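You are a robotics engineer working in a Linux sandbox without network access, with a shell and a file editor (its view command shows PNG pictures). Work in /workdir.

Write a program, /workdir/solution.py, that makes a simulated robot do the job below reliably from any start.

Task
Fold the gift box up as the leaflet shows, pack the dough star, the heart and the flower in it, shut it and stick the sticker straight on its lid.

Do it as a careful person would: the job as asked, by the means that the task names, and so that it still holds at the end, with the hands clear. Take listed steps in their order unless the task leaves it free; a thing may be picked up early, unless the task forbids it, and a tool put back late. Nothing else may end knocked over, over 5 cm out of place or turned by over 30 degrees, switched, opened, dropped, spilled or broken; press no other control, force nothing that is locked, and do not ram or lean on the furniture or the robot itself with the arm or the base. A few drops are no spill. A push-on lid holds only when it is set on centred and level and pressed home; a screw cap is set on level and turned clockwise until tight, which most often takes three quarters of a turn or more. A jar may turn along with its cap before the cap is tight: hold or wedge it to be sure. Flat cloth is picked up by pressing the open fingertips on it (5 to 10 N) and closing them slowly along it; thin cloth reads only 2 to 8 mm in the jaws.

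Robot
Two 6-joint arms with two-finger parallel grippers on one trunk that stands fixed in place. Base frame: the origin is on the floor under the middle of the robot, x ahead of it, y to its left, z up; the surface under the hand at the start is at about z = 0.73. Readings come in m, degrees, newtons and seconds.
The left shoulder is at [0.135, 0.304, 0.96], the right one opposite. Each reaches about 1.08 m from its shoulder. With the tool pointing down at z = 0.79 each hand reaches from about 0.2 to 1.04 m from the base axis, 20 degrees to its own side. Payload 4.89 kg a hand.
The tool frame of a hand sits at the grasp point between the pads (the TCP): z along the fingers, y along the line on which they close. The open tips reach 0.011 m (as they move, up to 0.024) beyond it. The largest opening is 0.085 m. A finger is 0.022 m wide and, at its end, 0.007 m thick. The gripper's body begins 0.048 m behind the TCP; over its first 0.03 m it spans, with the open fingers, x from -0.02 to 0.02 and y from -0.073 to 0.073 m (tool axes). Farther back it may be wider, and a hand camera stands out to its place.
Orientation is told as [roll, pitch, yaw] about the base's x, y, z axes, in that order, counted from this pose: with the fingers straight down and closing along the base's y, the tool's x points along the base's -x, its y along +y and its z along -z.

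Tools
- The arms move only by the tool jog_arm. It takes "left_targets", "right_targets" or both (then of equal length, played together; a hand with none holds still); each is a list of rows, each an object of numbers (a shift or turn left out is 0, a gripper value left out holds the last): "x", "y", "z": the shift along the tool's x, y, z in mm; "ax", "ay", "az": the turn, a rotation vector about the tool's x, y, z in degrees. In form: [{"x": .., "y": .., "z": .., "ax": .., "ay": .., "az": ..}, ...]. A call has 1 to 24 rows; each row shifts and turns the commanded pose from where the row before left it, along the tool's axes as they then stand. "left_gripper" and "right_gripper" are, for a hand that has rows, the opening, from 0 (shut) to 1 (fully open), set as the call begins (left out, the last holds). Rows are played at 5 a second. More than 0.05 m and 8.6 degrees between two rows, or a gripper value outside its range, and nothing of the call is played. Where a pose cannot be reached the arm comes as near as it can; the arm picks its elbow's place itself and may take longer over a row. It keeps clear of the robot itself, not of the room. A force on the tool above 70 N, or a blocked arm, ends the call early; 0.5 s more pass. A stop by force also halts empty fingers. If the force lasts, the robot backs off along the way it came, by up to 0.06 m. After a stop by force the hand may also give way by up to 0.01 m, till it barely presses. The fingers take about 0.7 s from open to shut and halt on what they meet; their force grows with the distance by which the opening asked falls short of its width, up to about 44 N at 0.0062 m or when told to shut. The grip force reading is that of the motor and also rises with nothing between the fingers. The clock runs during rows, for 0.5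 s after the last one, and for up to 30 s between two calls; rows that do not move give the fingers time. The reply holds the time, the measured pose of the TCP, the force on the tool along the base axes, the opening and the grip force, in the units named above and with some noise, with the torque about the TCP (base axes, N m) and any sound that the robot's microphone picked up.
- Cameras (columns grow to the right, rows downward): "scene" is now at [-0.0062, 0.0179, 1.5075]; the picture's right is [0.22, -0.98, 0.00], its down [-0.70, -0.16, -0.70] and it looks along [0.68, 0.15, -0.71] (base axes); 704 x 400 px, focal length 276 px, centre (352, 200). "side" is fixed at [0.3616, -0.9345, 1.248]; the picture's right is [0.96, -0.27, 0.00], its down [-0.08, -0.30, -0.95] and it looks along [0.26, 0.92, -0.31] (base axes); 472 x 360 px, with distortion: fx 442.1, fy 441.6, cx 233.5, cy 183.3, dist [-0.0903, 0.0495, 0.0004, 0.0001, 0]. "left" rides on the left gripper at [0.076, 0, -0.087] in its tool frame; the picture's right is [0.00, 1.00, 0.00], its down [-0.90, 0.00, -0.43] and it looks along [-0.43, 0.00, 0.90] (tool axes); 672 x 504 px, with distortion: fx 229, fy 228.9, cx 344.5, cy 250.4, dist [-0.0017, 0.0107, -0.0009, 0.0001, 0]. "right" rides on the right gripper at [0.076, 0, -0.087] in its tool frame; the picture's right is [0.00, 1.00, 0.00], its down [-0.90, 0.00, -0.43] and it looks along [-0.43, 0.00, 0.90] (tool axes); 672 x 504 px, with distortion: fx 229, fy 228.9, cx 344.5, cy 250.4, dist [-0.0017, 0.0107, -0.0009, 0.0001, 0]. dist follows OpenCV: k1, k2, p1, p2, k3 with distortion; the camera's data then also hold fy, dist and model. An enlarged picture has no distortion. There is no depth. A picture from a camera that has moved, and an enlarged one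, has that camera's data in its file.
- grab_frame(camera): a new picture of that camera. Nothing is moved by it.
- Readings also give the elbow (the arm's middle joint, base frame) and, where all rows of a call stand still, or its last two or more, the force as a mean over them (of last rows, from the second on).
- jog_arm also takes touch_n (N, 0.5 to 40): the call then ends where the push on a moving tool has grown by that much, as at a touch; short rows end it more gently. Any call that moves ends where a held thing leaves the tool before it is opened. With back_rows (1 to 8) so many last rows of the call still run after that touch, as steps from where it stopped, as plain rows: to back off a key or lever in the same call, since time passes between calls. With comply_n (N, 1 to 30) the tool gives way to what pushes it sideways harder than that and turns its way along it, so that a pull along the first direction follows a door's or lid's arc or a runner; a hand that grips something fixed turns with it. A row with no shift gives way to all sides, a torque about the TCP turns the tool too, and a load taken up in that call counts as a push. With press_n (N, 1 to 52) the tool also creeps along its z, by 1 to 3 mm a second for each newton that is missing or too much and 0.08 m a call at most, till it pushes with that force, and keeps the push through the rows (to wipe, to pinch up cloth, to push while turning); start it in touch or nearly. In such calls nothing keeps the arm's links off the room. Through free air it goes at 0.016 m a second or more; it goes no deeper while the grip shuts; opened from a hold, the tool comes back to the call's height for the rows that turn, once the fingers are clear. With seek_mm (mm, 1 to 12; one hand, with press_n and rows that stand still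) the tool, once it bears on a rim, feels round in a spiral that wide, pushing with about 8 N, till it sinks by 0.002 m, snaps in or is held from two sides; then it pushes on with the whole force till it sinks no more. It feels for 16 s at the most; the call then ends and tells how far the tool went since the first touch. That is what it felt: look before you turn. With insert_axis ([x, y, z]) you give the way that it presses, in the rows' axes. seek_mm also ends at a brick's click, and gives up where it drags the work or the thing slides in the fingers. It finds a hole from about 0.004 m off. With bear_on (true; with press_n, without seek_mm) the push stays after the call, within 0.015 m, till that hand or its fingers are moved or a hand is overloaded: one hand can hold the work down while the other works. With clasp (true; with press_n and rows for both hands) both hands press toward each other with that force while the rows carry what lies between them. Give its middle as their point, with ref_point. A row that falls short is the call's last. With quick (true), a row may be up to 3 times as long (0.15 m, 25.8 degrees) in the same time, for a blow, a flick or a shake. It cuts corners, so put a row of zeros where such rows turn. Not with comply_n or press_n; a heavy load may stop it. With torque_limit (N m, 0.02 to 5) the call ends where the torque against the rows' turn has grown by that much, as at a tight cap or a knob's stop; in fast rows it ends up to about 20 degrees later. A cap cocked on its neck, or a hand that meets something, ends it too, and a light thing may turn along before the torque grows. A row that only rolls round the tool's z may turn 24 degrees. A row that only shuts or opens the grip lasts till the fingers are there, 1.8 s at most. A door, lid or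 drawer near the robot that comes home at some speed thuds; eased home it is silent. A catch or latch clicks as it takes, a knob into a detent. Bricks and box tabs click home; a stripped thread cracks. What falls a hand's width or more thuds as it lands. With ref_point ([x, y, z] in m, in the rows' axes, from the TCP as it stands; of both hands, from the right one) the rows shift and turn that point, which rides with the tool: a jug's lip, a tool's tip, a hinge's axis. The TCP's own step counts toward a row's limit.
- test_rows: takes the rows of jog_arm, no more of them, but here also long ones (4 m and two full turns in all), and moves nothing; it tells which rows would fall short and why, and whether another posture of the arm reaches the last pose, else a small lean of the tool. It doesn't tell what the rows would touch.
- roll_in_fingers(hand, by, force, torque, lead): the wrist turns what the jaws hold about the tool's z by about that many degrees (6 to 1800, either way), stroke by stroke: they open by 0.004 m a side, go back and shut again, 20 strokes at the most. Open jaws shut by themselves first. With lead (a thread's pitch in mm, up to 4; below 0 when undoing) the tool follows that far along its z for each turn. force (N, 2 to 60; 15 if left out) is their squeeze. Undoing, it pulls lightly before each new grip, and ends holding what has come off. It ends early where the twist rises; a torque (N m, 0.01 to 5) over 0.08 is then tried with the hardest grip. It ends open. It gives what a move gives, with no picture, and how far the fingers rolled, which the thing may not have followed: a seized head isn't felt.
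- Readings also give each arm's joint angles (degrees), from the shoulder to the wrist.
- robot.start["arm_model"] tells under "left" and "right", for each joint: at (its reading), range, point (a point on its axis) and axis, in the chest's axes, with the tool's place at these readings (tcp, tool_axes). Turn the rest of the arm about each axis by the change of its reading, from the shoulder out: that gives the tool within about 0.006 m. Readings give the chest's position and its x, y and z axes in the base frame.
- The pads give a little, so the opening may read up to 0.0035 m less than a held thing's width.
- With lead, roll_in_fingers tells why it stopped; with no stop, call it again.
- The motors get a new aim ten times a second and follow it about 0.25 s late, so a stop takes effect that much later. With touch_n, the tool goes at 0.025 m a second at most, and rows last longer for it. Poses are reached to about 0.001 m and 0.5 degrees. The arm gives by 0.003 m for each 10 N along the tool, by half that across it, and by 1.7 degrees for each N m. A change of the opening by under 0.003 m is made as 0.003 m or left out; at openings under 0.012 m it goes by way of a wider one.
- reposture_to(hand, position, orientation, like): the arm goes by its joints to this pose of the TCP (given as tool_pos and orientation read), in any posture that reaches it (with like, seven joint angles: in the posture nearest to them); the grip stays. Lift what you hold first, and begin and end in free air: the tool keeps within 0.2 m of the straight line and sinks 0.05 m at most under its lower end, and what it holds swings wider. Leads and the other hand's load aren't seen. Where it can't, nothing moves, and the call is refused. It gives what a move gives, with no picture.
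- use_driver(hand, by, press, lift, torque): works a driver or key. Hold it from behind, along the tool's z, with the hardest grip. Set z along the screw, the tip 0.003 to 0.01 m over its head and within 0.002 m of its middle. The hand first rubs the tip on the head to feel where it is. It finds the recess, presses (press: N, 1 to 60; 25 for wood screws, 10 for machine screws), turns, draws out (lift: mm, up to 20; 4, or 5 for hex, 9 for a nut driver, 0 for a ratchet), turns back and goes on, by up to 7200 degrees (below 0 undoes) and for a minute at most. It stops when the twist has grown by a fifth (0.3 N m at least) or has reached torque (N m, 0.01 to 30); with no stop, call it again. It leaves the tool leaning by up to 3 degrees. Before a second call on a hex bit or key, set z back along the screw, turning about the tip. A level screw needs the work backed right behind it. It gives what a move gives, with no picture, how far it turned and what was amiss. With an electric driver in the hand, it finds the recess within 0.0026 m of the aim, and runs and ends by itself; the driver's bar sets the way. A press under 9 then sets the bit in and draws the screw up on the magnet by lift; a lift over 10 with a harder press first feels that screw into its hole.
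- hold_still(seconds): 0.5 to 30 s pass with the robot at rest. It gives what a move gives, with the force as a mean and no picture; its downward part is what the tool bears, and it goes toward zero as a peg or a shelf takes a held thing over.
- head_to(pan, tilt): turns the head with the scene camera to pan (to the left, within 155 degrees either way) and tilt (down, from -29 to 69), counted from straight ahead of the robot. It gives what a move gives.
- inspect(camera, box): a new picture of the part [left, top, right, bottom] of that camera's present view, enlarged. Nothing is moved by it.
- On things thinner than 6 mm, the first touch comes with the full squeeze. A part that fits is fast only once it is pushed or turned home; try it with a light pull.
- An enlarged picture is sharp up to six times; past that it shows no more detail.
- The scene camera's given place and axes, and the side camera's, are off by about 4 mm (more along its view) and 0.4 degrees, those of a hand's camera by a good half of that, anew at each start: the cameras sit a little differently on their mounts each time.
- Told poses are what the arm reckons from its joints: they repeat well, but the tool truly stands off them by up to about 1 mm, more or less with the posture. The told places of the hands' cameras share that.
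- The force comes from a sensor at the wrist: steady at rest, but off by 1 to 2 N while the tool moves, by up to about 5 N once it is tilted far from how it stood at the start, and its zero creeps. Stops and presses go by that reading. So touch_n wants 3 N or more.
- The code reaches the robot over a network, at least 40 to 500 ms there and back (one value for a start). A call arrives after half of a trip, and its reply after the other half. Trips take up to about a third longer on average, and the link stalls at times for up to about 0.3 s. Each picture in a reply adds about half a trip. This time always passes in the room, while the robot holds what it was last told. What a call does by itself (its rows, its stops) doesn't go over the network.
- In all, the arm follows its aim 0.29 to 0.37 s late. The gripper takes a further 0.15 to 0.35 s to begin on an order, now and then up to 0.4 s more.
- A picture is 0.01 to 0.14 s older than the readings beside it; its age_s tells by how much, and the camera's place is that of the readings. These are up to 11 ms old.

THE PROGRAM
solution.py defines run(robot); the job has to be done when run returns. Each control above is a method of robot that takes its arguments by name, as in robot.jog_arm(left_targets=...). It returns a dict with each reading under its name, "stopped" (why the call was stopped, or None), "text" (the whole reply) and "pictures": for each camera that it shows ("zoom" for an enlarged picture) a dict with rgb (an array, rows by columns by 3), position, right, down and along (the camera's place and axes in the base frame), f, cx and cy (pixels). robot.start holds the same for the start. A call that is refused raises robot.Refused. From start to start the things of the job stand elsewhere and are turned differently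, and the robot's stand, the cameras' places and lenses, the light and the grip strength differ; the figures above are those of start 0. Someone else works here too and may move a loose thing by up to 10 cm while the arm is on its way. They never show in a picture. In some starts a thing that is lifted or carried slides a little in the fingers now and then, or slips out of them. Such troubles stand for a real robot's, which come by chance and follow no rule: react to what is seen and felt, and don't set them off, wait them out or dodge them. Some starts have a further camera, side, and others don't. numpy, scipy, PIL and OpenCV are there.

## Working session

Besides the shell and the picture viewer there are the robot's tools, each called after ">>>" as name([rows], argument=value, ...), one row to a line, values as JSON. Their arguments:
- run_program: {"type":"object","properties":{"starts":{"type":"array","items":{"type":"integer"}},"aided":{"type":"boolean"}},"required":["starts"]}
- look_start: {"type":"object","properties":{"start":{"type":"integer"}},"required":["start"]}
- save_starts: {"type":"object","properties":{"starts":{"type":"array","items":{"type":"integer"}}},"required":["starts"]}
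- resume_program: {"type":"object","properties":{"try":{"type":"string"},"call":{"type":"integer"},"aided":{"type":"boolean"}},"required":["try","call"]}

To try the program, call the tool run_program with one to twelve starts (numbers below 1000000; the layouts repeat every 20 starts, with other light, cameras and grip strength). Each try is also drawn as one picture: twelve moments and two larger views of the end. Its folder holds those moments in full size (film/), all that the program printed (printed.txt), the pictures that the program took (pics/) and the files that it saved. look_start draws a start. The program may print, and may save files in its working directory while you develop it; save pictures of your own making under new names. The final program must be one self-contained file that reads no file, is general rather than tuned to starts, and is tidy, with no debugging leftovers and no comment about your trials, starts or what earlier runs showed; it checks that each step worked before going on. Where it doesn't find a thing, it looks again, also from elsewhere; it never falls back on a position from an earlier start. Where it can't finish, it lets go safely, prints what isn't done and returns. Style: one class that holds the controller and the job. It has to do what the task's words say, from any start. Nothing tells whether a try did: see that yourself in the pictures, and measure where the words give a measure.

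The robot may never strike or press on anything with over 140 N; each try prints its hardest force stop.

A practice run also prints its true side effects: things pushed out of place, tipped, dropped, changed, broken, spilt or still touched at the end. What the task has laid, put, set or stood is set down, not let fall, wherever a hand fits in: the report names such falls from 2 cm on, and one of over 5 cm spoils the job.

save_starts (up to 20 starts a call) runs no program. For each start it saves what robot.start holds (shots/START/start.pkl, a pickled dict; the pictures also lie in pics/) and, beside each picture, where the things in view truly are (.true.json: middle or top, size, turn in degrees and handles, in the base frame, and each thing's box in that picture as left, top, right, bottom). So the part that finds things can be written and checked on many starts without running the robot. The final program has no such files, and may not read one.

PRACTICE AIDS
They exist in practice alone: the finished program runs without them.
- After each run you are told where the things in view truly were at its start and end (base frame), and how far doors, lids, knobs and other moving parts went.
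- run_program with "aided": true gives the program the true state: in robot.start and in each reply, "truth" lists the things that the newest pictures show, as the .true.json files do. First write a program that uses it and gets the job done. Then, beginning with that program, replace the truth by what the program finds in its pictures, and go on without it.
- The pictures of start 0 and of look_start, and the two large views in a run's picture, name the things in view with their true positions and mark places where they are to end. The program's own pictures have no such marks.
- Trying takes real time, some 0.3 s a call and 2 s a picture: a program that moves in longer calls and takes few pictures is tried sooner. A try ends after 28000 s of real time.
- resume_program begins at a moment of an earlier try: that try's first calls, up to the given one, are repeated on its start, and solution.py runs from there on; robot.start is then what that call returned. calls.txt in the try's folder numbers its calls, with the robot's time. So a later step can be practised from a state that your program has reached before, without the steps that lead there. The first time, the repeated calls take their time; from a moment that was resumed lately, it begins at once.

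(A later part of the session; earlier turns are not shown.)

```bash
cd /workdir; cat my/p5.py my/p8.py my/dev.py
```

```text
    # ------------------------------------------------------------------ folding the box

    def folded(self, creases):
        """Look at creases, given with the least angle that each has to have."""
        rocking = self.box['back'] < 50
        self.box.update({name: angle + 8 for name, angle in creases.items()})
        self.look_at_box(['rock', 'back', *creases] if rocking else creases)
        return all(self.box[name] + self.box['rock'] * (name == 'back') >= angle for name, angle in creases.items())

    def start_back_crease(self, attempt):
        """Hold the back wall down and lift the base by its overhang, so that the lid end comes off the table."""
        def under_edge(angle, **options):
            return self.wedge(HALF_DEPTH, 168, angle, **options)

        self.keep_at_edge()
        presser = crosswise('left', 22, 15)
        self.move({'left': [self.at(-60, 78, 150, presser)] + [self.at(-15, 78, z, presser) for z in (60, 30, 10)],
                   'right': [self.at(120, -110, 150, tool(15, -15)), raised(under_edge(0, push=-21), 100), under_edge(0, push=-21)]},
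                  dict.fromkeys(HANDS, 0))
        self.bear_down('left', 30)
        self.go('right', *map(under_edge, (0, 5, 10, 17, 25)), step=15)
        self.go('right', *(under_edge(angle, depth=16) for angle in (35, 45, 55, 64, 50, 40, 30, 20)),
                under_edge(20, depth=16, push=-25))
        self.lift_off('left')
        self.move({'left': [self.at(-40, 50, 130, crosswise('left', 30)), self.at(-240, -20, 190, crosswise('left', 30))],
                   'right': [self.at(40, -135, 130, tool(15, -15)), self.at(230, -80, 170, tool(10, -10))]})

    def wedge(self, crease, length, angle, depth=30, push=0, lean=20):
        """The right fingers, leaning toward the robot, with their side under the overhanging edge of a panel."""
        (cos, sin), rotation = cos_sin(angle), tool(12, -lean)
        edge = vector(28, crease - length * cos + push, length * sin)
        return self.at(*(edge + depth * rotation[:, 2] + 11 * rotation[:, 0]), rotation)

    def fold_front(self, attempt):
        """Hold the base down, lift the front wall from below and lay it over well past upright."""
        def under_edge(angle, **options):
            return self.wedge(-HALF_DEPTH, 55, angle, **options)

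        def on_wall(angle):
            cos, sin = cos_sin(angle)
            return self.at(24, -HALF_DEPTH - 45 * cos - 1.5 * sin - 11, 4.5 + 45 * sin - 1.5 * cos, tool(20))

        self.keep_at_edge()
        presser = crosswise('left', 30)
        self.move({'left': [self.at(-60, 15, 130, presser)] + [self.at(-22, 15, z, presser) for z in (60, 25, 10)],
                   'right': [self.at(120, -120, 150, tool(15, -15)), raised(under_edge(0, push=-21), 130)]}, dict.fromkeys(HANDS, 0))
        self.bear_down('left', 30)
        self.go('right', under_edge(0, push=-21))
        self.go('right', *(under_edge(angle, push=1) for angle in (0, 10, 20, 30)), under_edge(45, depth=22), step=8)
        self.go('right', under_edge(60, depth=16, lean=15), under_edge(78, depth=13, lean=5),
                *map(on_wall, np.linspace(90, 144, 8)), wait=2)
        self.call('hold_still', seconds=5 + 5 * attempt)
        self.go('right', *map(on_wall, np.linspace(130, 70, 5)), self.at(40, -100, 120, tool(15)))
        self.lift_off('left')
        self.move({'left': [self.at(-60, 15, 130, presser), self.at(-240, -20, 190, presser)], 'right': [self.beside('right')]})

    def fold_back(self, attempt):
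        """Hold the right wall down, pass a finger under the lid, and lay the back wall over well past upright."""
        def behind_lid(angle, reach=54, radius=183, lean=45):
            cos, sin = cos_sin(angle)
            gap = 1.5 + 11 * sin + (36 * cos if cos > 0 else -7 * cos_sin(lean)[1] * cos)
            return self.at(-reach, HALF_DEPTH + radius * cos + gap * sin, 1.5 + radius * sin - gap * cos, tool(-lean))

        def on_wall(angle):
            cos, sin = cos_sin(angle)
            return self.at(-5, HALF_DEPTH + 40 * cos + 1.5 * sin + 11, 1.5 + 40 * sin - 1.5 * cos, tool())

        start = max(17, self.box['back'] - 15)
        presser = crosswise('right', 30)
        self.move({'right': [self.at(130, -15, z, presser) for z in (130, 45, 12)],
                   'left': [self.at(-210, 0, 170, tool(-45)), raised(behind_lid(start, 180), 100)]}, {'left': 0, 'right': 34})
        self.bear_down('right', 22)
        self.box['rock'] = 0.0
        self.go('left', raised(behind_lid(start, 150), 25), behind_lid(start, 110), behind_lid(start),
                *(behind_lid(angle) for angle in range(30, 121, 10) if angle > start))
        self.go('left', behind_lid(122, 45, 140, 35), behind_lid(125, 30, 100, 22), behind_lid(128, 15, 65, 10), on_wall(132), step=25)
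        goal = on_wall(150 + 2 * attempt)
        self.go('left', on_wall(140), wait=2)
        for _ in range(7):
            self.go('left', raised(goal, -0.3 * max(0, self.lifting_force('left'))), wait=2)
            if self.pose('left')[0][2] < goal[0][2] + 0.7:
                break
        self.call('hold_still', seconds=20)
        self.go('left', on_wall(140), on_wall(130), *(behind_lid(angle, 15, radius, 10) for angle, radius in (
            (125, 65), (120, 100), (110, 150), (100, 190), (85, 190), (70, 190), (70, 260))))
        self.lift_off('right')
        self.move({'right': [self.at(180, -15, 120, presser), self.at(260, -40, 190, presser)],
                   'left': [self.at(-230, 120, 270, tool(-10)), self.beside('left')]})

    def hold_box(self, hand, offset=30):
        """Pinch the front wall from above with this hand, and with this hand only."""
        if self.holder == hand:
            return
        self.release_box()
        pinch = self.at(SIDE[hand] * offset, -HALF_DEPTH - 1, 17, crosswise(hand, 25))
        self.go(hand, self.at(SIDE[hand] * 150, -90, 170, crosswise(hand, 25)), backed(pinch, 110), pinch, opening=47)
        self.holder = hand
        self.go(hand, pinch, opening=0, wait=5)
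        if not 1.5 < self.opening(hand) < 5:
            raise RuntimeError('the front wall is not between the fingers')
        self.box['front'] = 90.0

    def release_box(self):
        hand, self.holder = self.holder, None
        if hand:
            self.grip(hand, 34)
            self.go(hand, backed(self.aim[hand], 100), self.at(SIDE[hand] * 150, -90, 170, crosswise(hand, 25)),
                    self.at(SIDE[hand] * 260, -60, 190, crosswise(hand, 15)))
            self.look_at_box()

    def fold_ears(self, hand, attempt):
        """Sweep the two ears of one side inward with a fingertip, far enough for them to stay square."""
        side = SIDE[hand]
        self.hold_box(OTHER[hand])
        for end, name in ((-1, 'front'), (1, 'back')):
            def on_ear(angle):
                (cos, sin), share = cos_sin(angle), np.clip((angle - 30) / 100, 0, 1)
                gap = 1.5 + 11 * abs(cos) + 9 * abs(sin)
                return self.at(side * (85 + 33 * cos + gap * sin), end * (57 - 33 * sin + gap * cos), 15,
                               tool(side * (45 - 15 * share), -end * 18 * share))

            first = min(self.box[f'{hand} {name} ear'] - 22, 40)
            if self.box[f'{hand} {name} ear'] < LEAST_EAR:
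                self.go(hand, raised(backed(on_ear(first), 70), 70), raised(backed(on_ear(first), 15), 60), on_ear(first),
                        *(on_ear(angle) for angle in (-10, 10, 30, 50, 70, 90, 110, 130, 145, 160, 170) if angle > first),
                        opening=0, wait=10)
                self.go(hand, *map(on_ear, (150, 130, 110, 90, 70)), backed(on_ear(70), 130))
        self.go(hand, self.beside(hand))

    def start_side_crease(self, hand, attempt):
        """Tip the box over onto this side's flap, which then no longer lies flat on the table."""
        holder = OTHER[hand]
        self.hold_box(holder)
        pinch = self.aim[holder]
        hinge = self.at(SIDE[hand] * 88, 0, 0, np.eye(3))
        grasp = relative(hinge, pinch)
        angles = np.linspace(0, SIDE[hand] * (54 + 4 * attempt), 7)
        tipped = [compose(compose(hinge, (vector(0, 0, 4), turned('y', angle))), grasp) for angle in angles]
        self.go(holder, *tipped, tipped[-1], *tipped[::-1], pinch, wait=1)

    def right_back_wall(self, hand):
        """Folding its ears leaves the back wall leaning; a nudge behind the lid sets it upright."""
        def behind_lid(angle):
            cos, sin = cos_sin(angle)
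            return self.touching(vector(SIDE[hand] * 30, HALF_DEPTH + 185 * cos, 185 * sin), (0, sin, -cos), tool(SIDE[hand] * 15, 25))

        start = self.box['back'] - 6
        self.go(hand, self.at(SIDE[hand] * 190, 110, 240, tool(SIDE[hand] * 15, 15)), backed(behind_lid(start), 50),
                *map(behind_lid, (start, 88, 96, 96, start)), backed(behind_lid(start), 50),
                self.at(SIDE[hand] * 210, 60, 230, tool(SIDE[hand] * 20)), opening=0)

    def fold_side(self, hand, attempt):
        """Raise the side wall, roll its lining over the ears and press its two tabs into their slots."""
        def finger(reach, z, lean=0):
            return self.at(SIDE[hand] * reach, 0, z, tool(SIDE[hand] * lean))

        def under_flap(angle, gap=0):
            (cos, sin), lean = cos_sin(angle), np.interp(angle, (20, 90), (32, 0))
            (lean_cos, lean_sin), depth = cos_sin(lean), np.interp(angle, (20, 40), (19, 24))
            return finger(88 + 115.5 * cos - depth * lean_sin + 14 * lean_cos + gap,
                          max(7, 1.5 + 115.5 * sin - depth * lean_cos - 14 * lean_sin), lean)

        def inner_finger(reach, z):
            return finger(reach + 31, z - 2.5)

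        def on_lining(angle):
            (cos, sin), radius = cos_sin(angle), 37 + angle / 15
            return inner_finger(88 - radius * sin + 1.5 * cos, 56.5 + radius * cos + 1.5 * sin)

        self.hold_box(OTHER[hand])
        if self.box['back'] < 86:
            self.right_back_wall(hand)
        start = min(self.box[f'{hand} wall'], 70)
        self.arrive(hand, backed(under_flap(start, 14), 120), opening=0)
        self.go(hand, under_flap(start, 14), under_flap(start, -2),
                *(under_flap(angle) for angle in range(30, 81, 10) if angle > start), finger(145, 86))
        self.go(hand, inner_finger(120, 86), opening=48, wait=3)
        self.go(hand, inner_finger(108, 90), inner_finger(95, 93), *map(on_lining, range(15, 91, 15)))
        self.go(hand, inner_finger(43, 20), step=8)
        for opening, reach in ((35, 77), (24, 81), (0, 84.5)):
            self.go(hand, finger(reach, 17))
            self.grip(hand, opening)
        for z in (20, 23):
            if self.opening(hand) > 12:
                self.go(hand, finger(84.5, z), wait=2)
        clicks = 0
        for z in (6, 0, -4, -8):
            clicks += self.go(hand, finger(84.5, z), wait=2).count('click')
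            if clicks >= 2 or self.lifting_force(hand) > 48:
                break
        self.go(hand, finger(84.5, 14))
        self.grip(hand, 34)
        self.go(hand, finger(84.5, 100), self.beside(hand))
        self.box.update({f'{hand} wall': 90.0, f'{hand} rim': 80.0, f'{hand} lining': 100.0})

    def fold_tuck(self, attempt):
        """Pinch the upright lid through its right wing and fold the tuck flap, but not so far that it loses its spring."""
        def on_flap(angle):
            cos, sin = cos_sin(angle)
            return self.touching(vector(15, LID_HINGE[0] - 36 * sin, LID_HINGE[1] + LID_LENGTH + 36 * cos), (0, cos, sin),
                                 tool(-25, 15 - 0.15 * angle))

        self.hold_box('left')
        pinch = self.at(53, LID_HINGE[0], LID_HINGE[1] + 72, crosswise('right', 55))
        self.go('right', backed(pinch, 150), backed(pinch, 90), pinch, opening=43)
        self.go('right', pinch, opening=0, wait=5)
        if not 1.5 < self.opening('right') < 5:
            raise RuntimeError('the lid is not between the fingers')
        self.holder = None
        self.grip('left', 34)
        self.go('left', backed(self.aim['left'], 90))
        self.go('left', self.at(-60, -50, 250, tool(-25, 15)), raised(on_flap(-20), 50),
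                *map(on_flap, (-20, 0, 15, 30, 50, 70, 90, 110, 130 + 5 * attempt)), opening=0, wait=2)
        self.go('left', *map(on_flap, (110, 90, 70, 50)), raised(on_flap(50), 50), self.at(-200, -20, 250, tool(-20)), self.beside('left'))
        self.grip('right', 30)
        self.go('right', backed(pinch, 150), self.at(260, -40, 200, crosswise('right', 30)))

    def fold_wing(self, hand, attempt):
        side = SIDE[hand]

        def on_wing(angle):
            cos, sin = cos_sin(angle)
            rotation = tool(side * np.interp(angle, (100, 170), (35, 22)), np.interp(angle, (0, 60, 110, 170), (15, 5, -15, -42)))
            return self.touching(vector(side * (77.5 + 34 * cos), LID_HINGE[0] - 34 * sin, LID_HINGE[1] + 36), (side * sin, cos, 0), rotation)

        self.hold_box(OTHER[hand], 0)
        self.go(hand, self.at(side * 190, -20, 200, tool(side * 35, 15)), backed(on_wing(-25), 110),
                *map(on_wing, (-25, 0, 15, 30, 50, 70, 90, 110, 130, 150, 160, 172)), opening=0, wait=10)
        self.go(hand, *map(on_wing, (150, 130, 110, 90, 70)), backed(on_wing(70), 100), self.beside(hand))

    # ------------------------------------------------------------------ the job

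    def until(self, done, action, attempts=4):
        """Carry out an action and check its result, again if need be."""
        for attempt in range(attempts):
            try:
                action(attempt)
            except (RuntimeError, self.robot.Refused) as trouble:
                print(f'Letting go to look again: {trouble}.')
                self.let_go()
            if done():
                return
        raise RuntimeError(f'{attempts} attempts did not do it')

    def steps(self):
        """What there is to do, in the leaflet's order."""
        def fold(action, creases, *hand):
            return partial(self.until, partial(self.folded, creases), partial(action, *hand))

        steps = [("bring the blank to the table's edge", self.place_blank),
                 ('calibrate the head camera', self.calibrate),
                 ('start the back crease', fold(self.start_back_crease, {'back': 12})),
                 ('fold the front wall', fold(self.fold_front, {'front': 72})),
                 ('fold the back wall', fold(self.fold_back, {'back': 80, 'left back ear': -30, 'right back ear': -30}))]
        for hand in HANDS[::-1]:
            ears = {f'{hand} {end} ear': LEAST_EAR for end in ('front', 'back')}
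            steps.append((f'fold the {hand} ears', fold(self.fold_ears, ears, hand)))
        for hand in HANDS:
            steps.append((f'start the {hand} crease', fold(self.start_side_crease, {f'{hand} wall': 12}, hand)))
            steps.append((f'fold the {hand} side', fold(self.fold_side, {f'{hand} wall': 84}, hand)))
        steps.append(('fold the tuck', fold(self.fold_tuck, {'tuck': 50})))
        for hand in HANDS[::-1]:
            steps.append((f'fold the {hand} wing', fold(self.fold_wing, {f'{hand} wing': 75}, hand)))
        for name in SHAPES:
            steps.append((f'pack the {name}', partial(self.until, partial(self.is_packed, name), partial(self.pack, name), 6)))
        return steps + [('shut the box', partial(self.until, self.is_shut, self.shut)),
                        ('stick the sticker on', partial(self.until, self.is_stuck, self.stick))]

    def run(self):
        steps = self.steps()
        try:
            while steps:
                steps[0][1]()
                steps.pop(0)
            self.stand_aside()
            print('The box is folded, packed, shut and labelled.')
        except (RuntimeError, self.robot.Refused) as trouble:
            print(f"Stopped: {trouble}. Not done: {', '.join(what for what, _ in steps) or 'nothing'}.")
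            with suppress(RuntimeError, self.robot.Refused):
                self.let_go()


def run(robot):
    GiftBoxJob(robot).run()


# ======================= DEV HARNESS
import pickle, base64, time, traceback
np.set_printoptions(precision=1,suppress=True,linewidth=200)
def print(*a): open('log.txt','a').write(' '.join(map(str,a))+'\n')
NM={'front wall':'front','back wall':'back','lid':'lid','tuck flap':'tuck'}
for h in HANDS: NM.update({f'{h} front ear':f'{h} front ear',f'{h} back ear':f'{h} back ear',f'{h} outer wall':f'{h} wall',f'{h} wall top':f'{h} rim',f'{h} inner wall':f'{h} lining',f'{h} lid wing':f'{h} wing'})
AB={v:(v if ' ' not in v else v[0].upper()+(v.split()[1][0]+'e' if 'ear' in v else v.split()[1][:3])) for v in NM.values()}
def f1(v): return '('+','.join(f'{x:.1f}' for x in v)+')'
class Dev(GiftBoxJob):
    def __init__(s,robot):
        s.T={}; s.fresh=set(); s.calls=0; s.np=0; s.tag=''; s.verbose=False; s.fmax=0; s.last={}
        super().__init__(robot)
    def call(s,control,**k):
        r=super().call(control,**k); s.calls+=1
        t=r.get('truth')
        if t:
            t=t.get('things',t) if isinstance(t,dict) else t
            s.fresh={e['name'] for e in t}; s.T.update({e['name']:e for e in t})
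        if control=='jog_arm':
            who=sys._getframe(1)
            while who.f_code.co_name in('move','go','grip','call','lift_off','arrive'): who=who.f_back
            x=[l for l in r['text'].split('\n') if ('short' in l or 'heard' in l or 'stopped' in l) and 'force on the tool changed' not in l]
            F=max(np.linalg.norm(r[h+'_ft_force']) for h in HANDS)
            if x or s.verbose or F>42:
                print(f'   #{s.calls} {who.f_code.co_name}:{who.f_lineno}',s.hands([h for h in HANDS if h+'_targets' in k]),*[l[:150] for l in x],s.angles() if s.verbose else '')
        if control=='test_rows' and (s.verbose or 'short' in r['text']): print('  test',r['text'][:300].replace('\n',' '))
        if control in('inspect','grab_frame'):
            s.np+=1; pic=list(r['pictures'].values())[0]
            pickle.dump((pic,dict(s.T),s.state()|dict(reading={a:b for a,b in s.reading.items() if a not in('pictures','truth')}),k['camera']),open(f'p{s.np:03d}_{s.tag}.pkl','wb'))
        return r
    def hands(s,hs):
        return ' '.join(f"{h[0].upper()}{f1(into(s.frame,s.pose(h)[0]))} F{f1(np.array(s.reading[h+'_ft_force'])@s.frame[1])} o{s.opening(h):.1f}" for h in hs)
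    def true(s):
        b={v:s.T['gift box '+k]['now'] for k,v in NM.items() if 'gift box '+k in s.T}
        return b
    def angles(s):
        t=s.true(); o=' '.join(f'{AB[k]}={v:.0f}' for k,v in t.items() if abs(v-s.last.get(k,0))>2.5)
        s.last.update({k:v for k,v in t.items() if abs(v-s.last.get(k,0))>2.5}); return o
    def err(s):
        e=s.T.get('gift box')
        return 'err'+f1([*into(s.frame,1000*np.array(e['centre']))[:2],wrapped(e['yaw']-s.box['yaw'])]) if e else ''
    def fit_box(s,*a,**k):
        b,s.q=super().fit_box(*a,**k); return b,s.q
    def look_at_box(s,creases=(),*a,**k):
        old=s.frame; v=super().look_at_box(creases,*a,**k); t=s.true()
        print(f"  look q{s.q:.2f} mv{f1([*into(old,s.frame[0])[:2],wrapped(s.box['yaw']-heading(old[1]))])}",s.err(),' '.join(f"{AB.get(n,n)} {s.box[n]:.0f}/{t.get(n,np.nan):.0f}" for n in creases or ()),'|',s.angles())
        return v
    def tp(s,n):
        e=s.T.get('dough star' if n=='star' else n)
        return f"{n}{f1(into(s.frame,1000*np.array(e['centre'])))}y{wrapped(e['yaw']-s.box['yaw']):.0f}t{e.get('tilt',0):.0f}" if e else ''
    def match_shape(s,v,n,*a):
        q,p=super().match_shape(v,n,*a)
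        if q>0.4: print(f"  {v['camera']} {n} q{q:.2f} {f1(into(s.frame,p[0]))}y{heading(s.frame[1].T@p[1]):.0f} true",s.tp(n))
        return q,p
    def match_sticker(s,v,near,*a):
        q,p=super().match_sticker(v,near,*a); e=s.T.get('sticker',{})
        print(f"  {v['camera']} sticker q{q:.2f} {f1(into(s.frame,p[0]))}y{heading(s.frame[1].T@p[1]):.1f} rel{f1(into(near,p[0])[:2])} true",s.tp('sticker'),e.get('foot_top_z'))
        return q,p
    def is_shut(s):
        r=super().is_shut(); print(f"  shut? {r} lid {s.box['lid']:.1f} q{s.q:.2f} true",s.true().get('lid')); return r
    def choose_grip(s,*a):
        r=super().choose_grip(*a); print('  grip',r); return r
    def holds_dough(s,h):
        print('  force',s.reading[h+'_gripper_force'],f'o{s.opening(h):.1f}'); return super().holds_dough(h)
    def state(s): return {k:v for k,v in s.__dict__.items() if k not in('robot','reading','T','fresh','verbose','frames') and not callable(v)}|dict(frames={c:{**v,'rgb':np.zeros(v['rgb'].shape[:2]+(0,))} for c,v in s.frames.items()})
import sys,zlib
def run(robot):
    j=Dev(robot); first=0
    if STATE:
        j.__dict__.update(pickle.loads(zlib.decompress(base64.b64decode(STATE)))); first=j.index
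    for i,(name,step) in enumerate(j.steps()):
        if i<first: continue
        j.index=i; j.tag=''.join(w[:4] for w in name.split() if w not in('the','fold','to'))[:12]; pickle.dump(j.state(),open(f'state{i}.pkl','wb'))
        if i>=LAST: break
        j.verbose=i in VERBOSE
        print(f"[{i}] {name} #{j.calls} t={j.reading['t']:.0f}",j.err())
        try: step()
        except (RuntimeError,robot.Refused) as e:
            print('FAILED',e); break
        except Exception:
            print(traceback.format_exc()); break
    print(f"end #{j.calls} t={j.reading['t']:.0f}",j.err())
```

```bash
cd /workdir; cat my/p6.py my/p7.py; cat my/mk
```

```text
    # ------------------------------------------------------------------ packing

    def likeness(self, view, name):
        """How much each pixel has the colour of a dough shape (0 to 1)."""
        def shares(red, blue):
            channels = np.exp(np.stack([red, 0 * red, blue], axis=-1))
            return channels / channels.sum(axis=-1, keepdims=True)

        own = shares(*vector(*SHAPES[name].tint))
        unlike = np.linalg.norm(shares(*self.tints(view)[:2]) - own, axis=-1) / np.linalg.norm(own - 1 / 3)
        return np.clip((0.7 - unlike) / 0.3, 0, 1).astype('f4')

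    def match_shape(self, view, name, near, reach):
        likeness, faces = self.likeness(view, name), layers(SHAPES[name].outline, DOUGH_HEIGHT)
        half = SHAPES[name].period // 2
        _, rough = self.match(view, likeness, near, faces, range(-half, half, 12), reach, 2)
        return self.match(view, likeness, rough, faces, range(-10, 11, 2), 4, 0.7)

    def find_shape(self, name):
        shape = SHAPES[name]
        return self.search(name, lambda view: self.likeness(view, name), layers(shape.outline, DOUGH_HEIGHT), range(0, shape.period, 12),
                           lambda view, near: self.match_shape(view, name, near, 12), 0.82)

    def look_inside(self):
        """Note which shapes lie on the floor of the box, and where."""
        self.arrive('left', self.at(-30, -50, 200, tool()), self.at(0, -25, 215, tool(0, 15)), opening=0)
        view = self.grab('left')
        self.packed = {}
        for name in SHAPES:
            quality, pose = self.match_shape(view, name, raised(self.frame, CARD), 60)
            if quality > 0.6 and (np.abs(into(self.frame, pose[0])[:2]) < (66, 43)).all():
                self.packed[name] = relative(self.frame, pose)

    def free_spot(self, name, turn):
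        """The spot for a shape's grip, near its usual one, that keeps it and the fingers clear of the walls and the others."""
        shape = SHAPES[name]
        free = np.zeros((201, 201), 'u1')
        free[100 - 47:100 + 52, 100 - 72:100 + 73] = 1
        for other, pose in self.packed.items():
            cv2.fillPoly(free, [np.int32(outof(pose, flat(SHAPES[other].outline))[:, :2] + 100.5)], 0)
        room = cv2.distanceTransform(free, cv2.DIST_L2, 5) - cv2.distanceTransform(1 - free, cv2.DIST_L2, 5)
        outline = (flat(shape.outline) @ turned('z', turn))[:, :2] - (shape.grip_x, 0)
        fingers = [(side * (shape.opening / 2 + x), y) for side in (-1, 1) for x in (0, 11) for y in (-14, 0, 11)]
        points = np.vstack([outline, (outline + np.roll(outline, 1, axis=0)) / 2, fingers])
        spots = np.mgrid[-20:21, -26:23].reshape(2, -1).T
        columns, rows = np.int32(spots[:, None] + points + 100.5).T
        clearances = room[rows, columns].min(axis=0)
        best = (np.minimum(clearances, 5) - np.linalg.norm(spots - shape.spot, axis=1) / 20).argmax()
        return spots[best], clearances[best]

    @staticmethod
    def grasp(place, lean):
        """The pose in which the fingers, leaning toward -y of a place, close round its middle just above its plane."""
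        return compose(place, (vector(0, 0, 4 + 11 * cos_sin(lean)[1]), tool(0, -lean)))

    @staticmethod
    def grip_place(name, pose, turn):
        return compose(compose(pose, (np.zeros(3), turned('z', turn))), (vector(SHAPES[name].grip_x, 0, 0), np.eye(3)))

    def carry_path(self, hand, grasp, lean):
        """Low over the table, from a grasp to a place beside the box."""
        x, y, _ = into(self.frame, grasp[0])
        lifted = raised(grasp, CARRY_HEIGHT)
        outside = lifted[0] + self.frame[1][:, 0] * SIDE[hand] * max(0, 230 - abs(x)) * (y > 30), lifted[1]
        return [lifted, outside, self.grasp(self.at(SIDE[hand] * 230, 0, CARRY_HEIGHT, np.eye(3)), lean)]

    def choose_grip(self, hand, name, pose):
        """The turn of the hand about a shape, and its lean, that keep it clear of the box and of other things."""
        view = self.frames['scene']
        other = (~self.card_and_table(view)[1] & (cv2.dilate(self.likeness(view, name), square(3)) < 0.3)).astype('f4')
        fingers = np.array([[(side * x, y, 8) for side in (-1, 1) for x in (34, 39, 44) for y in (-12, 0, 12)]])
        options = []
        for turn in range(0, 360, min(SHAPES[name].period, 180)):
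            spot, clearance = self.free_spot(name, turn)
            lean = np.interp(spot[1], (-20, 20), (10, 24))
            place = self.grip_place(name, pose, turn)
            path = self.carry_path(hand, self.grasp(place, lean), lean)
            hull = into(self.frame, [outof(between(*leg, share), HAND_HULL) for leg in zip(path, path[1:]) for share in (0, 0.3, 0.6)])
            room = np.linalg.norm(np.maximum(np.abs(hull - (0, 0, 100)) - (90, 60, 100), 0), axis=-1).min()
            cost = (abs(heading(self.frame[1].T @ place[1])) / 180 + max(0, 40 - room) / 10 - min(clearance, 3) / 3
                    + 6 * self.sample(view, other, outof(place, fingers)).mean())
            options.append((cost, turn, lean, spot, path))
        for _, turn, lean, spot, path in sorted(options, key=lambda option: option[0]):
            if self.reachable(hand, raised(path[0], 70), raised(path[0], -CARRY_HEIGHT), *path):
                return turn, lean, spot
        raise RuntimeError(f'the {name} is out of reach')

    def holds_dough(self, hand):
        return self.reading[hand + '_gripper_force'] > 0.5

    def pick_up(self, hand, name, pose, turn, lean):
        """Come down round a shape, watching it on the way, and take it gently. Returns the grasp."""
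        shape = SHAPES[name]
        for height in (110, 40):
            self.arrive(hand, raised(self.grasp(self.grip_place(name, pose, turn), lean), height), opening=shape.opening + 20)
            quality, seen = self.match_shape(self.grab(hand), name, pose, 16)
            if quality < 0.65 or abs(heading(pose[1].T @ seen[1])) > 25:
                raise RuntimeError(f'the {name} is no longer where it was')
            pose = seen
        grasp = self.grasp(self.grip_place(name, pose, turn), lean)
        self.go(hand, raised(grasp, 28), grasp, step=15, wait=1)
        for tighter in (0, 1.5, 3):
            self.grip(hand, shape.opening - tighter)
            if self.holds_dough(hand):
                return grasp
            self.grip(hand, shape.opening + 8)
        raise RuntimeError(f'the fingers do not feel the {name}')

    def set_down(self, hand, name, spot, lean):
        """Carry the held shape over the side wall and set it on the floor of the box."""
        def over(x, y, height):
            return self.grasp(self.at(x, y, CARD + height, np.eye(3)), lean)

        x, y = spot
        self.go(hand, over(SIDE[hand] * 165, -20, 66), over(x, -24, 66), over(x, -22, 50), over(x, y - 3, 23), over(x, y, 20))
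        self.go(hand, over(x, y, 0), step=8, wait=1)
        self.grip(hand, SHAPES[name].opening + 9)
        self.go(hand, over(x, y, 20), backed(over(x, y, 20), 100), step=25)
        self.go(hand, self.beside(hand))

    def make_room(self, name):
        """Slide the first shape toward the left wall, where the fingers could not have set it down."""
        def finger(x, z):
            return self.at(x, y, z, tool(0, -22))

        start, y, _ = self.packed[name][0]
        if -35 < start < 0 and 0 < y < 28:
            self.go('left', self.at(0, -55, 150, tool(0, -10)), backed(finger(start + 40, 32), 90), finger(start + 40, 32),
                    finger(start + 40, 12), opening=0)
            self.go('left', finger(-15, 12), step=8, wait=1)
            self.go('left', finger(-5, 13), finger(-5, 30), backed(finger(-5, 30), 100))
            self.look_inside()

    def pack(self, name, attempt):
        self.release_box()
        pose = self.find_shape(name)
        self.look_at_box()
        x, y, _ = into(self.frame, pose[0])
        if abs(x) < 90 and abs(y) < 60:
            raise RuntimeError(f'the {name} does not lie flat in the box')
        hand = 'left' if x < 0 else 'right'
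        turn, lean, spot = self.choose_grip(hand, name, pose)
        self.arrive(hand, *self.carry_path(hand, self.pick_up(hand, name, pose, turn, lean), lean))
        self.look_at_box()
        if not self.holds_dough(hand):
            raise RuntimeError(f'the {name} has slipped out of the fingers')
        self.set_down(hand, name, spot, lean)

    def is_packed(self, name):
        self.look_at_box()
        self.look_inside()
        if list(self.packed) == [name]:
            self.make_room(name)
        self.go('left', self.at(-150, -50, 230, tool()), self.beside('left'))
        return name in self.packed

    # ------------------------------------------------------------------ shutting the lid

    def swing_lid(self):
        """Straddle the corner between lid and tuck, swing it down, and let the tuck go behind the front wall."""
        def astride(angle, y=0, z=0):
            lid_normal, tuck_normal, closing = (vector(*cos_sin(a)) for a in (angle, angle + 116, angle / 2))
            corner = LID_HINGE + LID_LENGTH * vector(-lid_normal[1], lid_normal[0])
            middle = corner + np.linalg.solve([lid_normal, tuck_normal], (CARD / 2 - gap / 2 * lid_normal @ closing,
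                                                                          CARD / 2 + gap / 2 * tuck_normal @ closing))
            return self.at(30, *middle + (y, z), turned('x', angle / 2) @ crosswise('right', 10))

        gap, presser = 28, tool(-25, -15)
        self.move({'left': [self.at(-150, -60, 170, presser), self.at(-45, -60, 110, presser), self.at(-45, -60, 66, presser)],
                   'right': [self.at(200, 0, 270, crosswise('right', 10))]}, {'left': 0, 'right': gap}, wait=1)
        self.bear_down('left', 22)
        self.arrive('right', astride(0, 4, 110), astride(0, 4, 65))
        self.go('right', astride(0, 4, 25), *map(astride, (0, 10, 20, 30, 40, 55, 62, 68, 72)), step=10, wait=1)
        self.lift_off('left')
        self.go('left', self.at(-200, -80, 170, presser))
        self.go('right', astride(72, -18), astride(72, -18, -10), step=6, wait=1)
        for z in (-20, -27):
            if self.lifting_force('right') < 8:
                self.go('right', astride(72, -18, z), step=6, wait=2)
        self.go('right', astride(72, -21), step=6)
        self.go('right', astride(72, -30, 60), self.at(200, -70, 200, crosswise('right', 20)), self.beside('right'))

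    def shut(self, attempt):
        """Swing the lid down unless its tuck is in already; then press it home and hold it there while its crease settles."""
        self.look_at_box()
        if self.box['lid'] < 70:
            self.swing_lid()
        self.arrive('left', self.at(-60, -30, 150, tool(-10)), self.at(0, -30, 90, tool(-10)), opening=0)
        self.go('left', self.at(0, -30, 51, tool(-10)), step=5, wait=2)
        self.call('hold_still', seconds=10 + 10 * attempt)
        self.go('left', self.at(0, -30, 75, tool(-10)), self.at(-120, -30, 150, tool(-15)), self.beside('left'))
        self.box.update(lid=90.0, tuck=90.0)

    def is_shut(self):
        """Only a view from the side shows whether the lid is level; it is so only with the tuck and the wings inside."""
        self.look_at_box()
        over = self.at(-170, 0, 120, crosswise('left', 35))
        self.arrive('left', over, self.at(-150, 0, 58, crosswise('left', 50)), opening=FULL_OPENING)
        profile, _ = self.fit_box(self.grab('left'), self.box, {'y': 3, 'z': 3, 'pitch': 0.3, 'lid': 10}, {'lid': (0, 90)})
        self.go('left', over, self.beside('left'))
        self.box['lid'] = profile['lid']
        return self.box['lid'] > 87

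    # ------------------------------------------------------------------ the sticker

    def match_sticker(self, view, near, reach, turn):
        """Look for the white sticker against something darker, in the plane of a pose and within a reach and a turn of it."""
        red, _, light = self.tints(view)
        brush = square(int(3 * view['f'] / np.linalg.norm(near[0] - view['pose'][0])) * 2 + 1)
        white = cv2.morphologyEx(np.minimum(np.exp(light + np.maximum(red - 0.45, 0)), 1), cv2.MORPH_CLOSE, brush)
        _, rough = self.match(view, white, near, [flat(STICKER)], range(-turn, turn + 1, 5), reach, 2)
        return self.match(view, white, rough, [flat(STICKER)], np.arange(-5, 5.1, 0.5), 4, 0.8)

    def find_sticker(self):
        def on_feeder(view, feeder):
            return self.match_sticker(view, (feeder[0] + (-55, 0, FEEDER_HEIGHT), self.frame[1]), 50, 60)

        return self.search('sticker', self.darkness, layers(FEEDER, FEEDER_HEIGHT), range(0, 90, 15), on_feeder, 0.66)

    def peel_sticker(self):
        """Pinch the edge that overhangs the feeder and lift the sticker off. Returns the hand's pose in the sticker's frame."""
        def near_edge(y, z):
            return compose(sticker, (vector(0, y, z), turned('x', lean) @ crosswise('right', outward)))

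        sticker = self.find_sticker()
        for lean, outward in ((50, 0), (50, 15), (45, 15), (40, 15), (40, 30)):
            if self.reachable('right', near_edge(-70, 100), near_edge(-55, 0), near_edge(-9, 0), near_edge(-20, 90)):
                break
        else:
            raise RuntimeError('the sticker is out of reach')
        self.arrive('right', compose(sticker, (vector(0, -10, 90), tool(0, -12))), opening=60)
        quality, sticker = self.match_sticker(self.grab('right'), sticker, 20, 10)
        if quality < 0.65:
            raise RuntimeError('the sticker is no longer where it was')
        self.arrive('right', near_edge(-70, 100), near_edge(-50, 0), opening=36)
        self.go('right', near_edge(-9, 0), step=15, wait=1)
        self.go('right', near_edge(-9, 0), opening=0, wait=6)
        self.go('right', near_edge(-9, 8), near_edge(-12, 20), near_edge(-15, 35), near_edge(-20, 60), step=5)
        self.go('right', near_edge(-20, 90))
        return vector(0, -11, 0), turned('x', 90) @ crosswise('right', outward)

    def lay_sticker(self, hold):
        """Measure how the sticker sits in the fingers, lay its far edge on the lid, pin it there and let go of the near edge."""
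        def sticker(y, z):
            slope = turned('x', -40)
            return self.at(*(vector(0, y, z) + STICKER_SPOT + 11 * slope[:, 1]), slope)

        def holding(y, z):
            return compose(sticker(y, z), hold)

        def pin(x, z):
            return self.touching(vector(x, 12, z) + STICKER_SPOT, (0, 0, 1), tool(-25, 10), 0)

        self.look_at_box()
        self.move({'left': [self.at(-75, 25, 200, crosswise('left', 0))], 'right': [holding(-3, 110), holding(-3, 40)]},
                  {'left': FULL_OPENING}, wait=2)
        self.aim = {hand: self.pose(hand) for hand in HANDS}
        quality, seen = self.match_sticker(self.grab('left'), sticker(-3, 40), 15, 20)
        if quality < 0.5:
            raise RuntimeError('the sticker is not in the fingers')
        hold = relative(seen, self.pose('right'))
        self.arrive('left', pin(-80, 60), opening=0)
        self.go('right', holding(-3, 30), holding(-3, 22), holding(-6, 16), holding(-8.5, 10), holding(-9.5, 7), step=3, wait=1)
        self.go('left', pin(0, 30), pin(0, 6))
        self.go('left', pin(0, -3), step=3, wait=2)
        self.go('right', holding(-9.5, 10), opening=8.5, wait=4)
        self.go('right', holding(-40, 10), step=3)
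        self.go('right', holding(-60, 50), self.at(200, -70, 200, crosswise('right', 15)), self.beside('right'))
        self.go('left', pin(0, 25))

    def press_sticker(self):
        """Dab the whole sticker down with the flat ends of the left fingers."""
        def finger(x, y, z):
            return self.at(*vector(x, y, z) + STICKER_SPOT, crosswise('left', 0))

        self.arrive('left', finger(0, 0, 30))
        for x, y in ((-10, 12), (10, 12), (10, -13), (-10, -13), (-31, -13), (-31, 12), (31, 12), (31, -13)):
            self.go('left', finger(x, y, 14), finger(x, y, 3), *[finger(x, y, -3.5)] * 4, finger(x, y, 14), step=12)
        self.go('left', finger(-60, -20, 90), self.beside('left'))

    def stick(self, attempt):
        self.lay_sticker(self.peel_sticker())
        self.press_sticker()

    def is_stuck(self):
        """Whether the sticker lies on the lid; if it does but is askew, nothing can be done about it."""
        view = self.look_at_box()
        quality, pose = self.match_sticker(view, self.at(*STICKER_SPOT, np.eye(3)), 25, 30)
        if quality > 0.6 and abs(heading(relative(self.frame, pose)[1])) > 4:
            print('Not done: the sticker is on the lid, but not straight.')
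        return quality > 0.6
#!/usr/bin/env python3
# mk [last=N] [from=RUN:STEP] [v=1,2]  -> dev solution.py ; mk final -> real one
import sys,os,glob,pickle,zlib,base64
os.chdir('/workdir'); a=dict(x.split('=') if '=' in x else (x,1) for x in sys.argv[1:])
src=''.join(open(f'my/{n}.py').read() for n in ('p1','p2','p3','p3b','p4','p5','p6','p7','p8') if os.path.exists(f'my/{n}.py'))
open('my/sol.py','w').write(src)
if 'final' not in a:
    st=''
    if 'from' in a:
        r,k=a['from'].split(':'); r,_,s=r.partition('_'); d=glob.glob(f'runs/{int(r):03d}_*{"start"+s if s else ""}')[0]; b=open(f'{d}/state{k}.pkl','rb').read()
        st=base64.b64encode(zlib.compress(b)).decode(); print('resume',os.path.basename(d),'call',pickle.loads(b)['calls'])
    src+=open('my/dev.py').read()+(open('my/x.py').read() if 'x' in a else '')+f"\nSTATE='{st}'\nLAST={a.get('last',99)}\nVERBOSE=[{a.get('v','')}]\n"
compile(src,'s','exec'); open('solution.py','w').write(src)
import re,ast,builtins
S=open('my/sol.py').read(); G={}; exec(S,G)
bad={n for n in re.findall(r'self\.(\w+)',S) if not hasattr(G['GiftBoxJob'],n) and not re.search(rf'self\.{n}\b[^=\n(]* = ',S)}
t=ast.parse(S); bound={n.id for n in ast.walk(t) if isinstance(n,ast.Name) and isinstance(n.ctx,ast.Store)}|{n.arg for n in ast.walk(t) if isinstance(n,ast.arg)}|{n.name for n in ast.walk(t) if isinstance(n,(ast.FunctionDef,ast.ExceptHandler))}
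bad|={n.id for n in ast.walk(t) if isinstance(n,ast.Name)}-bound-set(G)-set(dir(builtins))
un=[n for n in list(G)+list(vars(G['GiftBoxJob'])) if not n.startswith('__') and len(re.findall(rf'\b{n}\b',S))<2]
if bad or un: print('UNDEFINED',bad,'UNUSED',un)
```

```bash
cd /workdir; my/l 3 | cut -c1-220; ls runs/051_start0 runs/051_start0/pics | head -60; tail -5 runs/051_start0/calls.txt
```

```text
== 051_start3
[0] bring the blank to the table's edge #0 t=0 
  look q0.60 mv(3.8,-0.6,1.5) err(-3.7,-5.4,0.5)  | 
  look q0.60 mv(5.6,-1.9,1.2) err(-2.8,-5.1,-0.2)  | 
  look q0.60 mv(0.4,-1.1,0.1) err(-2.4,-4.9,-0.1)  | 
[1] calibrate the head camera #18 t=36 err(-2.4,-4.9,-0.1)
  look q0.61 mv(-0.2,0.0,-0.0) err(-2.3,-4.9,-0.1)  | 
[2] start the back crease #27 t=53 err(0.8,2.0,-0.3)
  look q0.80 mv(0.3,3.0,0.3) err(0.6,4.0,0.4) rock 21/nan back -0/20 back -0/20 | back=20
[3] fold the front wall #34 t=70 err(0.6,4.0,0.4)
  look q0.82 mv(0.4,-0.3,0.3) err(0.1,1.4,0.2) rock 0/nan back 20/20 front 81/81 | front=81
[4] fold the back wall #44 t=97 err(0.1,1.4,0.2)
   #56 fold_back:826 R(133.2,-14.2,26.8) F(1.3,0.7,-0.4) o33.9 stopped in row 3 (right hand): the held thing left the tool; the commanded pose is now the measured one 
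  look q0.76 mv(6.2,14.8,-5.5) err(0.0,1.5,-0.4) rock 0/nan back 100/98 back 100/98 Lbe -33/-70 Rbe -34/-40 | front=70 back=98 lid=3 Lbe=-70 Rbe=-40
   #69 fold_back:826 R(130.6,-15.4,28.2) F(1.1,0.5,-0.4) o33.9 stopped in row 3 (right hand): the held thing left the tool; the commanded pose is now the measured one 
  look q0.78 mv(-0.1,1.0,-0.0) err(0.1,0.6,-0.3) back 100/98 Lbe -34/-47 Rbe -35/-40 | Lbe=-47
   #84 fold_back:826 R(130.6,-15.1,27.8) F(0.9,0.7,-0.7) o33.9 stopped in row 3 (right hand): the held thing left the tool; the commanded pose is now the measured one 
  look q0.78 mv(0.0,0.2,-0.0) err(0.0,1.3,-0.3) back 100/98 Lbe -34/-51 Rbe -35/-40 | Lbe=-51
   #99 fold_back:826 R(129.8,-16.0,28.3) F(0.8,0.7,-1.0) o33.9 stopped in row 3 (right hand): the held thing left the tool; the commanded pose is now the measured one 
  look q0.79 mv(0.1,0.2,0.1) err(-0.1,1.1,-0.4) back 100/98 Lbe -34/-56 Rbe -35/-40 | Lbe=-56
FAILED 4 attempts did not do it
end #102 t=296 err(-0.1,1.1,-0.4)
runs/051_start0:
calls.txt
film
film.png
log.txt
p001_brinblantabl.pkl
p002_brinblantabl.pkl
p003_brinblantabl.pkl
p004_brinblantabl.pkl
p005_brinblantabl.pkl
p006_brinblantabl.pkl
p007_leaf.pkl
p008_caliheadcame.pkl
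p009_caliheadcame.pkl
p010_caliheadcame.pkl
p011_caliheadcame.pkl
p012_caliheadcame.pkl
p013_starbackcrea.pkl
p014_fronwall.pkl
p015_fronwall.pkl
p016_fronwall.pkl
p017_fronwall.pkl
p018_fronwall.pkl
p019_fronwall.pkl
p020_fronwall.pkl
p021_fronwall.pkl
p022_fronwall.pkl
p023_fronwall.pkl
p024_fronwall.pkl
p025_fronwall.pkl
p026_fronwall.pkl
p027_fronwall.pkl
p028_fronwall.pkl
pics
printed.txt
solution.py
state0.pkl
state1.pkl
state2.pkl
state3.pkl

runs/051_start0/pics:
000_left.json
000_left.png
000_right.json
000_right.png
000_scene.json
000_scene.png
000_side.json
000_side.png
002_scene.json
002_scene.png
003_zoom.json
003_zoom.png
011_scene.json
011_scene.png
012_zoom.json
012_zoom.png
020_scene.json
020_scene.png
70 146.2 s jog_arm
71 148.5 s jog_arm
72 151.1 s jog_arm
73 152.7 s jog_arm
74 153.2 s grab_frame
```

```bash
cd /workdir; sed -n 30,76p runs/051_start0/calls.txt | tr '\n' ';'; cat my/show.py; cat my/v1.py
```

```text
30 70.8 s jog_arm;31 73.5 s jog_arm;32 75.2 s jog_arm;33 77.7 s jog_arm;34 78.1 s inspect;35 82.8 s jog_arm;36 83.2 s grab_frame;37 83.9 s inspect;38 88.6 s jog_arm;39 90.9 s jog_arm;40 92.9 s jog_arm;41 95.1 s jog_arm;42 99.5 s jog_arm;43 99.9 s grab_frame;44 100.6 s inspect;45 101.4 s grab_frame;46 102.0 s inspect;47 105.2 s jog_arm;48 107.3 s jog_arm;49 109.5 s jog_arm;50 111.2 s jog_arm;51 111.5 s grab_frame;52 112.1 s inspect;53 115.0 s jog_arm;54 117.2 s jog_arm;55 119.8 s jog_arm;56 121.5 s jog_arm;57 121.8 s grab_frame;58 124.8 s jog_arm;59 127.0 s jog_arm;60 129.5 s jog_arm;61 129.9 s inspect;62 131.3 s grab_frame;63 131.9 s inspect;64 135.7 s jog_arm;65 137.9 s jog_arm;66 140.3 s jog_arm;67 141.9 s jog_arm;68 142.2 s grab_frame;69 142.9 s inspect;70 146.2 s jog_arm;71 148.5 s jog_arm;72 151.1 s jog_arm;73 152.7 s jog_arm;74 153.2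 s grab_frame;import pickle,glob,numpy as np,cv2,sys,os
# show.py run pattern cols scale
run=sorted(glob.glob('runs/*'))[-1] if sys.argv[1]=='l' else glob.glob(f'runs/{int(sys.argv[1]):03d}_*')[0]
pat=sys.argv[2] if len(sys.argv)>2 else '*'
cols=int(sys.argv[3]) if len(sys.argv)>3 else 3
W=int(sys.argv[4]) if len(sys.argv)>4 else 420
fs=sorted(glob.glob(f'{run}/p[0-9]*.pkl'))
if ':' in pat:
    a,b=pat.split(':'); fs=fs[int(a or 0):int(b or 999)]
elif pat!='*': fs=[f for f in fs if any(p in os.path.basename(f) for p in pat.split(','))]
ims=[]
for f in fs:
    im=pickle.load(open(f,'rb'))[0]['rgb'][:,:,::-1]
    im=np.clip(255*(im/255.)**0.8,0,255).astype('u1')
    k=min(W/im.shape[1],W*0.76/im.shape[0]); im=cv2.resize(im,None,fx=k,fy=k,interpolation=cv2.INTER_AREA if k<1 else cv2.INTER_CUBIC)
    o=np.zeros((int(W*0.76)+1,W+1,3),'u1'); o[:im.shape[0],:im.shape[1]]=im
    cv2.putText(o,os.path.basename(f)[1:-4],(3,14),0,0.5,(0,255,255),1); ims.append(o)
while len(ims)%cols: ims.append(ims[0]*0)
cv2.imwrite('my/a.png',np.vstack([np.hstack(ims[i:i+cols]) for i in range(0,len(ims),cols)]))
print(run,len(fs))
import sys,pickle,glob,json,time,os
exec(''.join(open(f'/workdir/my/{n}.py').read() for n in ('p1','p2','p3','p3b','p4','p5','p6','p7') if os.path.exists(f'/workdir/my/{n}.py')))
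np.set_printoptions(precision=1,suppress=True,linewidth=200)
NM={'front wall':'front','back wall':'back','lid':'lid','tuck flap':'tuck'}
for h in HANDS: NM.update({f'{h} front ear':f'{h} front ear',f'{h} back ear':f'{h} back ear',f'{h} outer wall':f'{h} wall',f'{h} wall top':f'{h} rim',f'{h} inner wall':f'{h} lining',f'{h} lid wing':f'{h} wing'})
def truebox(T,b=None):
    b=dict(b or dict.fromkeys([*PANELS,'pitch','roll','rock'],0.0)); e=T['gift box']
    b.update(x=e['centre'][0]*1000,y=e['centre'][1]*1000,z=730.,yaw=e['yaw'])
    for k,v in NM.items():
        if 'gift box '+k in T: b[v]=T['gift box '+k]['now']
    return b
class RB: pass
def job(start):
    st=pickle.load(open(f'/workdir/shots/{start}/start.pkl','rb')); T={}
    r=RB(); r.start=st; j=GiftBoxJob(r)
    for f in glob.glob(f'/workdir/shots/{start}/pics/*.true.json'):
        t=json.load(open(f)); t=t.get('things',t) if isinstance(t,dict) else t
        for e in t: T[e['name']]=e
    j.call=lambda n,**k: st; j.T=T
    return j
def overlay(j,v,b):
    im=v['rgb'][:,:,::-1].copy(); d=j.draw_box(v,b)
    e=cv2.Canny(np.uint8(d*255),100,200)>0; im[e]=(0,255,0)
    c,t=j.card_and_table(v); m=np.dstack([t*120,d*100,c*255]).astype('u1')
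    return np.hstack([im,m])

def room(j,zone,things,places):
    c=j.crowding(zone,things,places).max(); return 35*(1-np.sqrt(c))
def plan(j,s):
    g=j.work_place(); r,tight=j.route(g); pt=j.press_tracks(r[np.abs(r[:,2]-r[0,2])<=40])
    print(s,'from %d,%d,%d'%tuple(j.blank_place()),'to %d'%g[0],'room %d %d route %d %d'%(room(j,BLANK+FINGER_ROOM,j.low_things,g),room(j,HAND_ROOM,j.tall_things,g),room(j,BLANK,j.low_things,r[2:]),room(j,BLANK,j.tall_things,r[2:])),int(tight),pt is not None)
    im=j.plan_view(j.frames['scene'],j.frames['scene']['rgb'],j.edge,600,4)[:,:,::-1].copy(); im[150]=(0,255,0)
    for P,c in ((j.low_things,(255,255,255)),(j.tall_things,(255,255,0))):
        for p in P: im[int(p[1]/4+150),int(p[0]/4+150)]=c
    for z in BLANK: cv2.polylines(im,[np.int32(j.placed(flat(z),g)/4+150.5)],False,(0,0,255))
    for h in pt or ():
        for p in pt[h]: cv2.circle(im,(int(p[0]/4+150),int(p[1]/4+150)),1,(0,255,255))
    im=im[110:290][::-1].copy(); cv2.putText(im,str(s),(3,175),0,0.6,(0,255,255),2); return im
def sheet(tiles,n):
    while len(tiles)%n: tiles.append(tiles[0]*0)
    cv2.imwrite('/workdir/my/a.png',np.vstack([np.hstack(tiles[i:i+n]) for i in range(0,len(tiles),n)]))
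```

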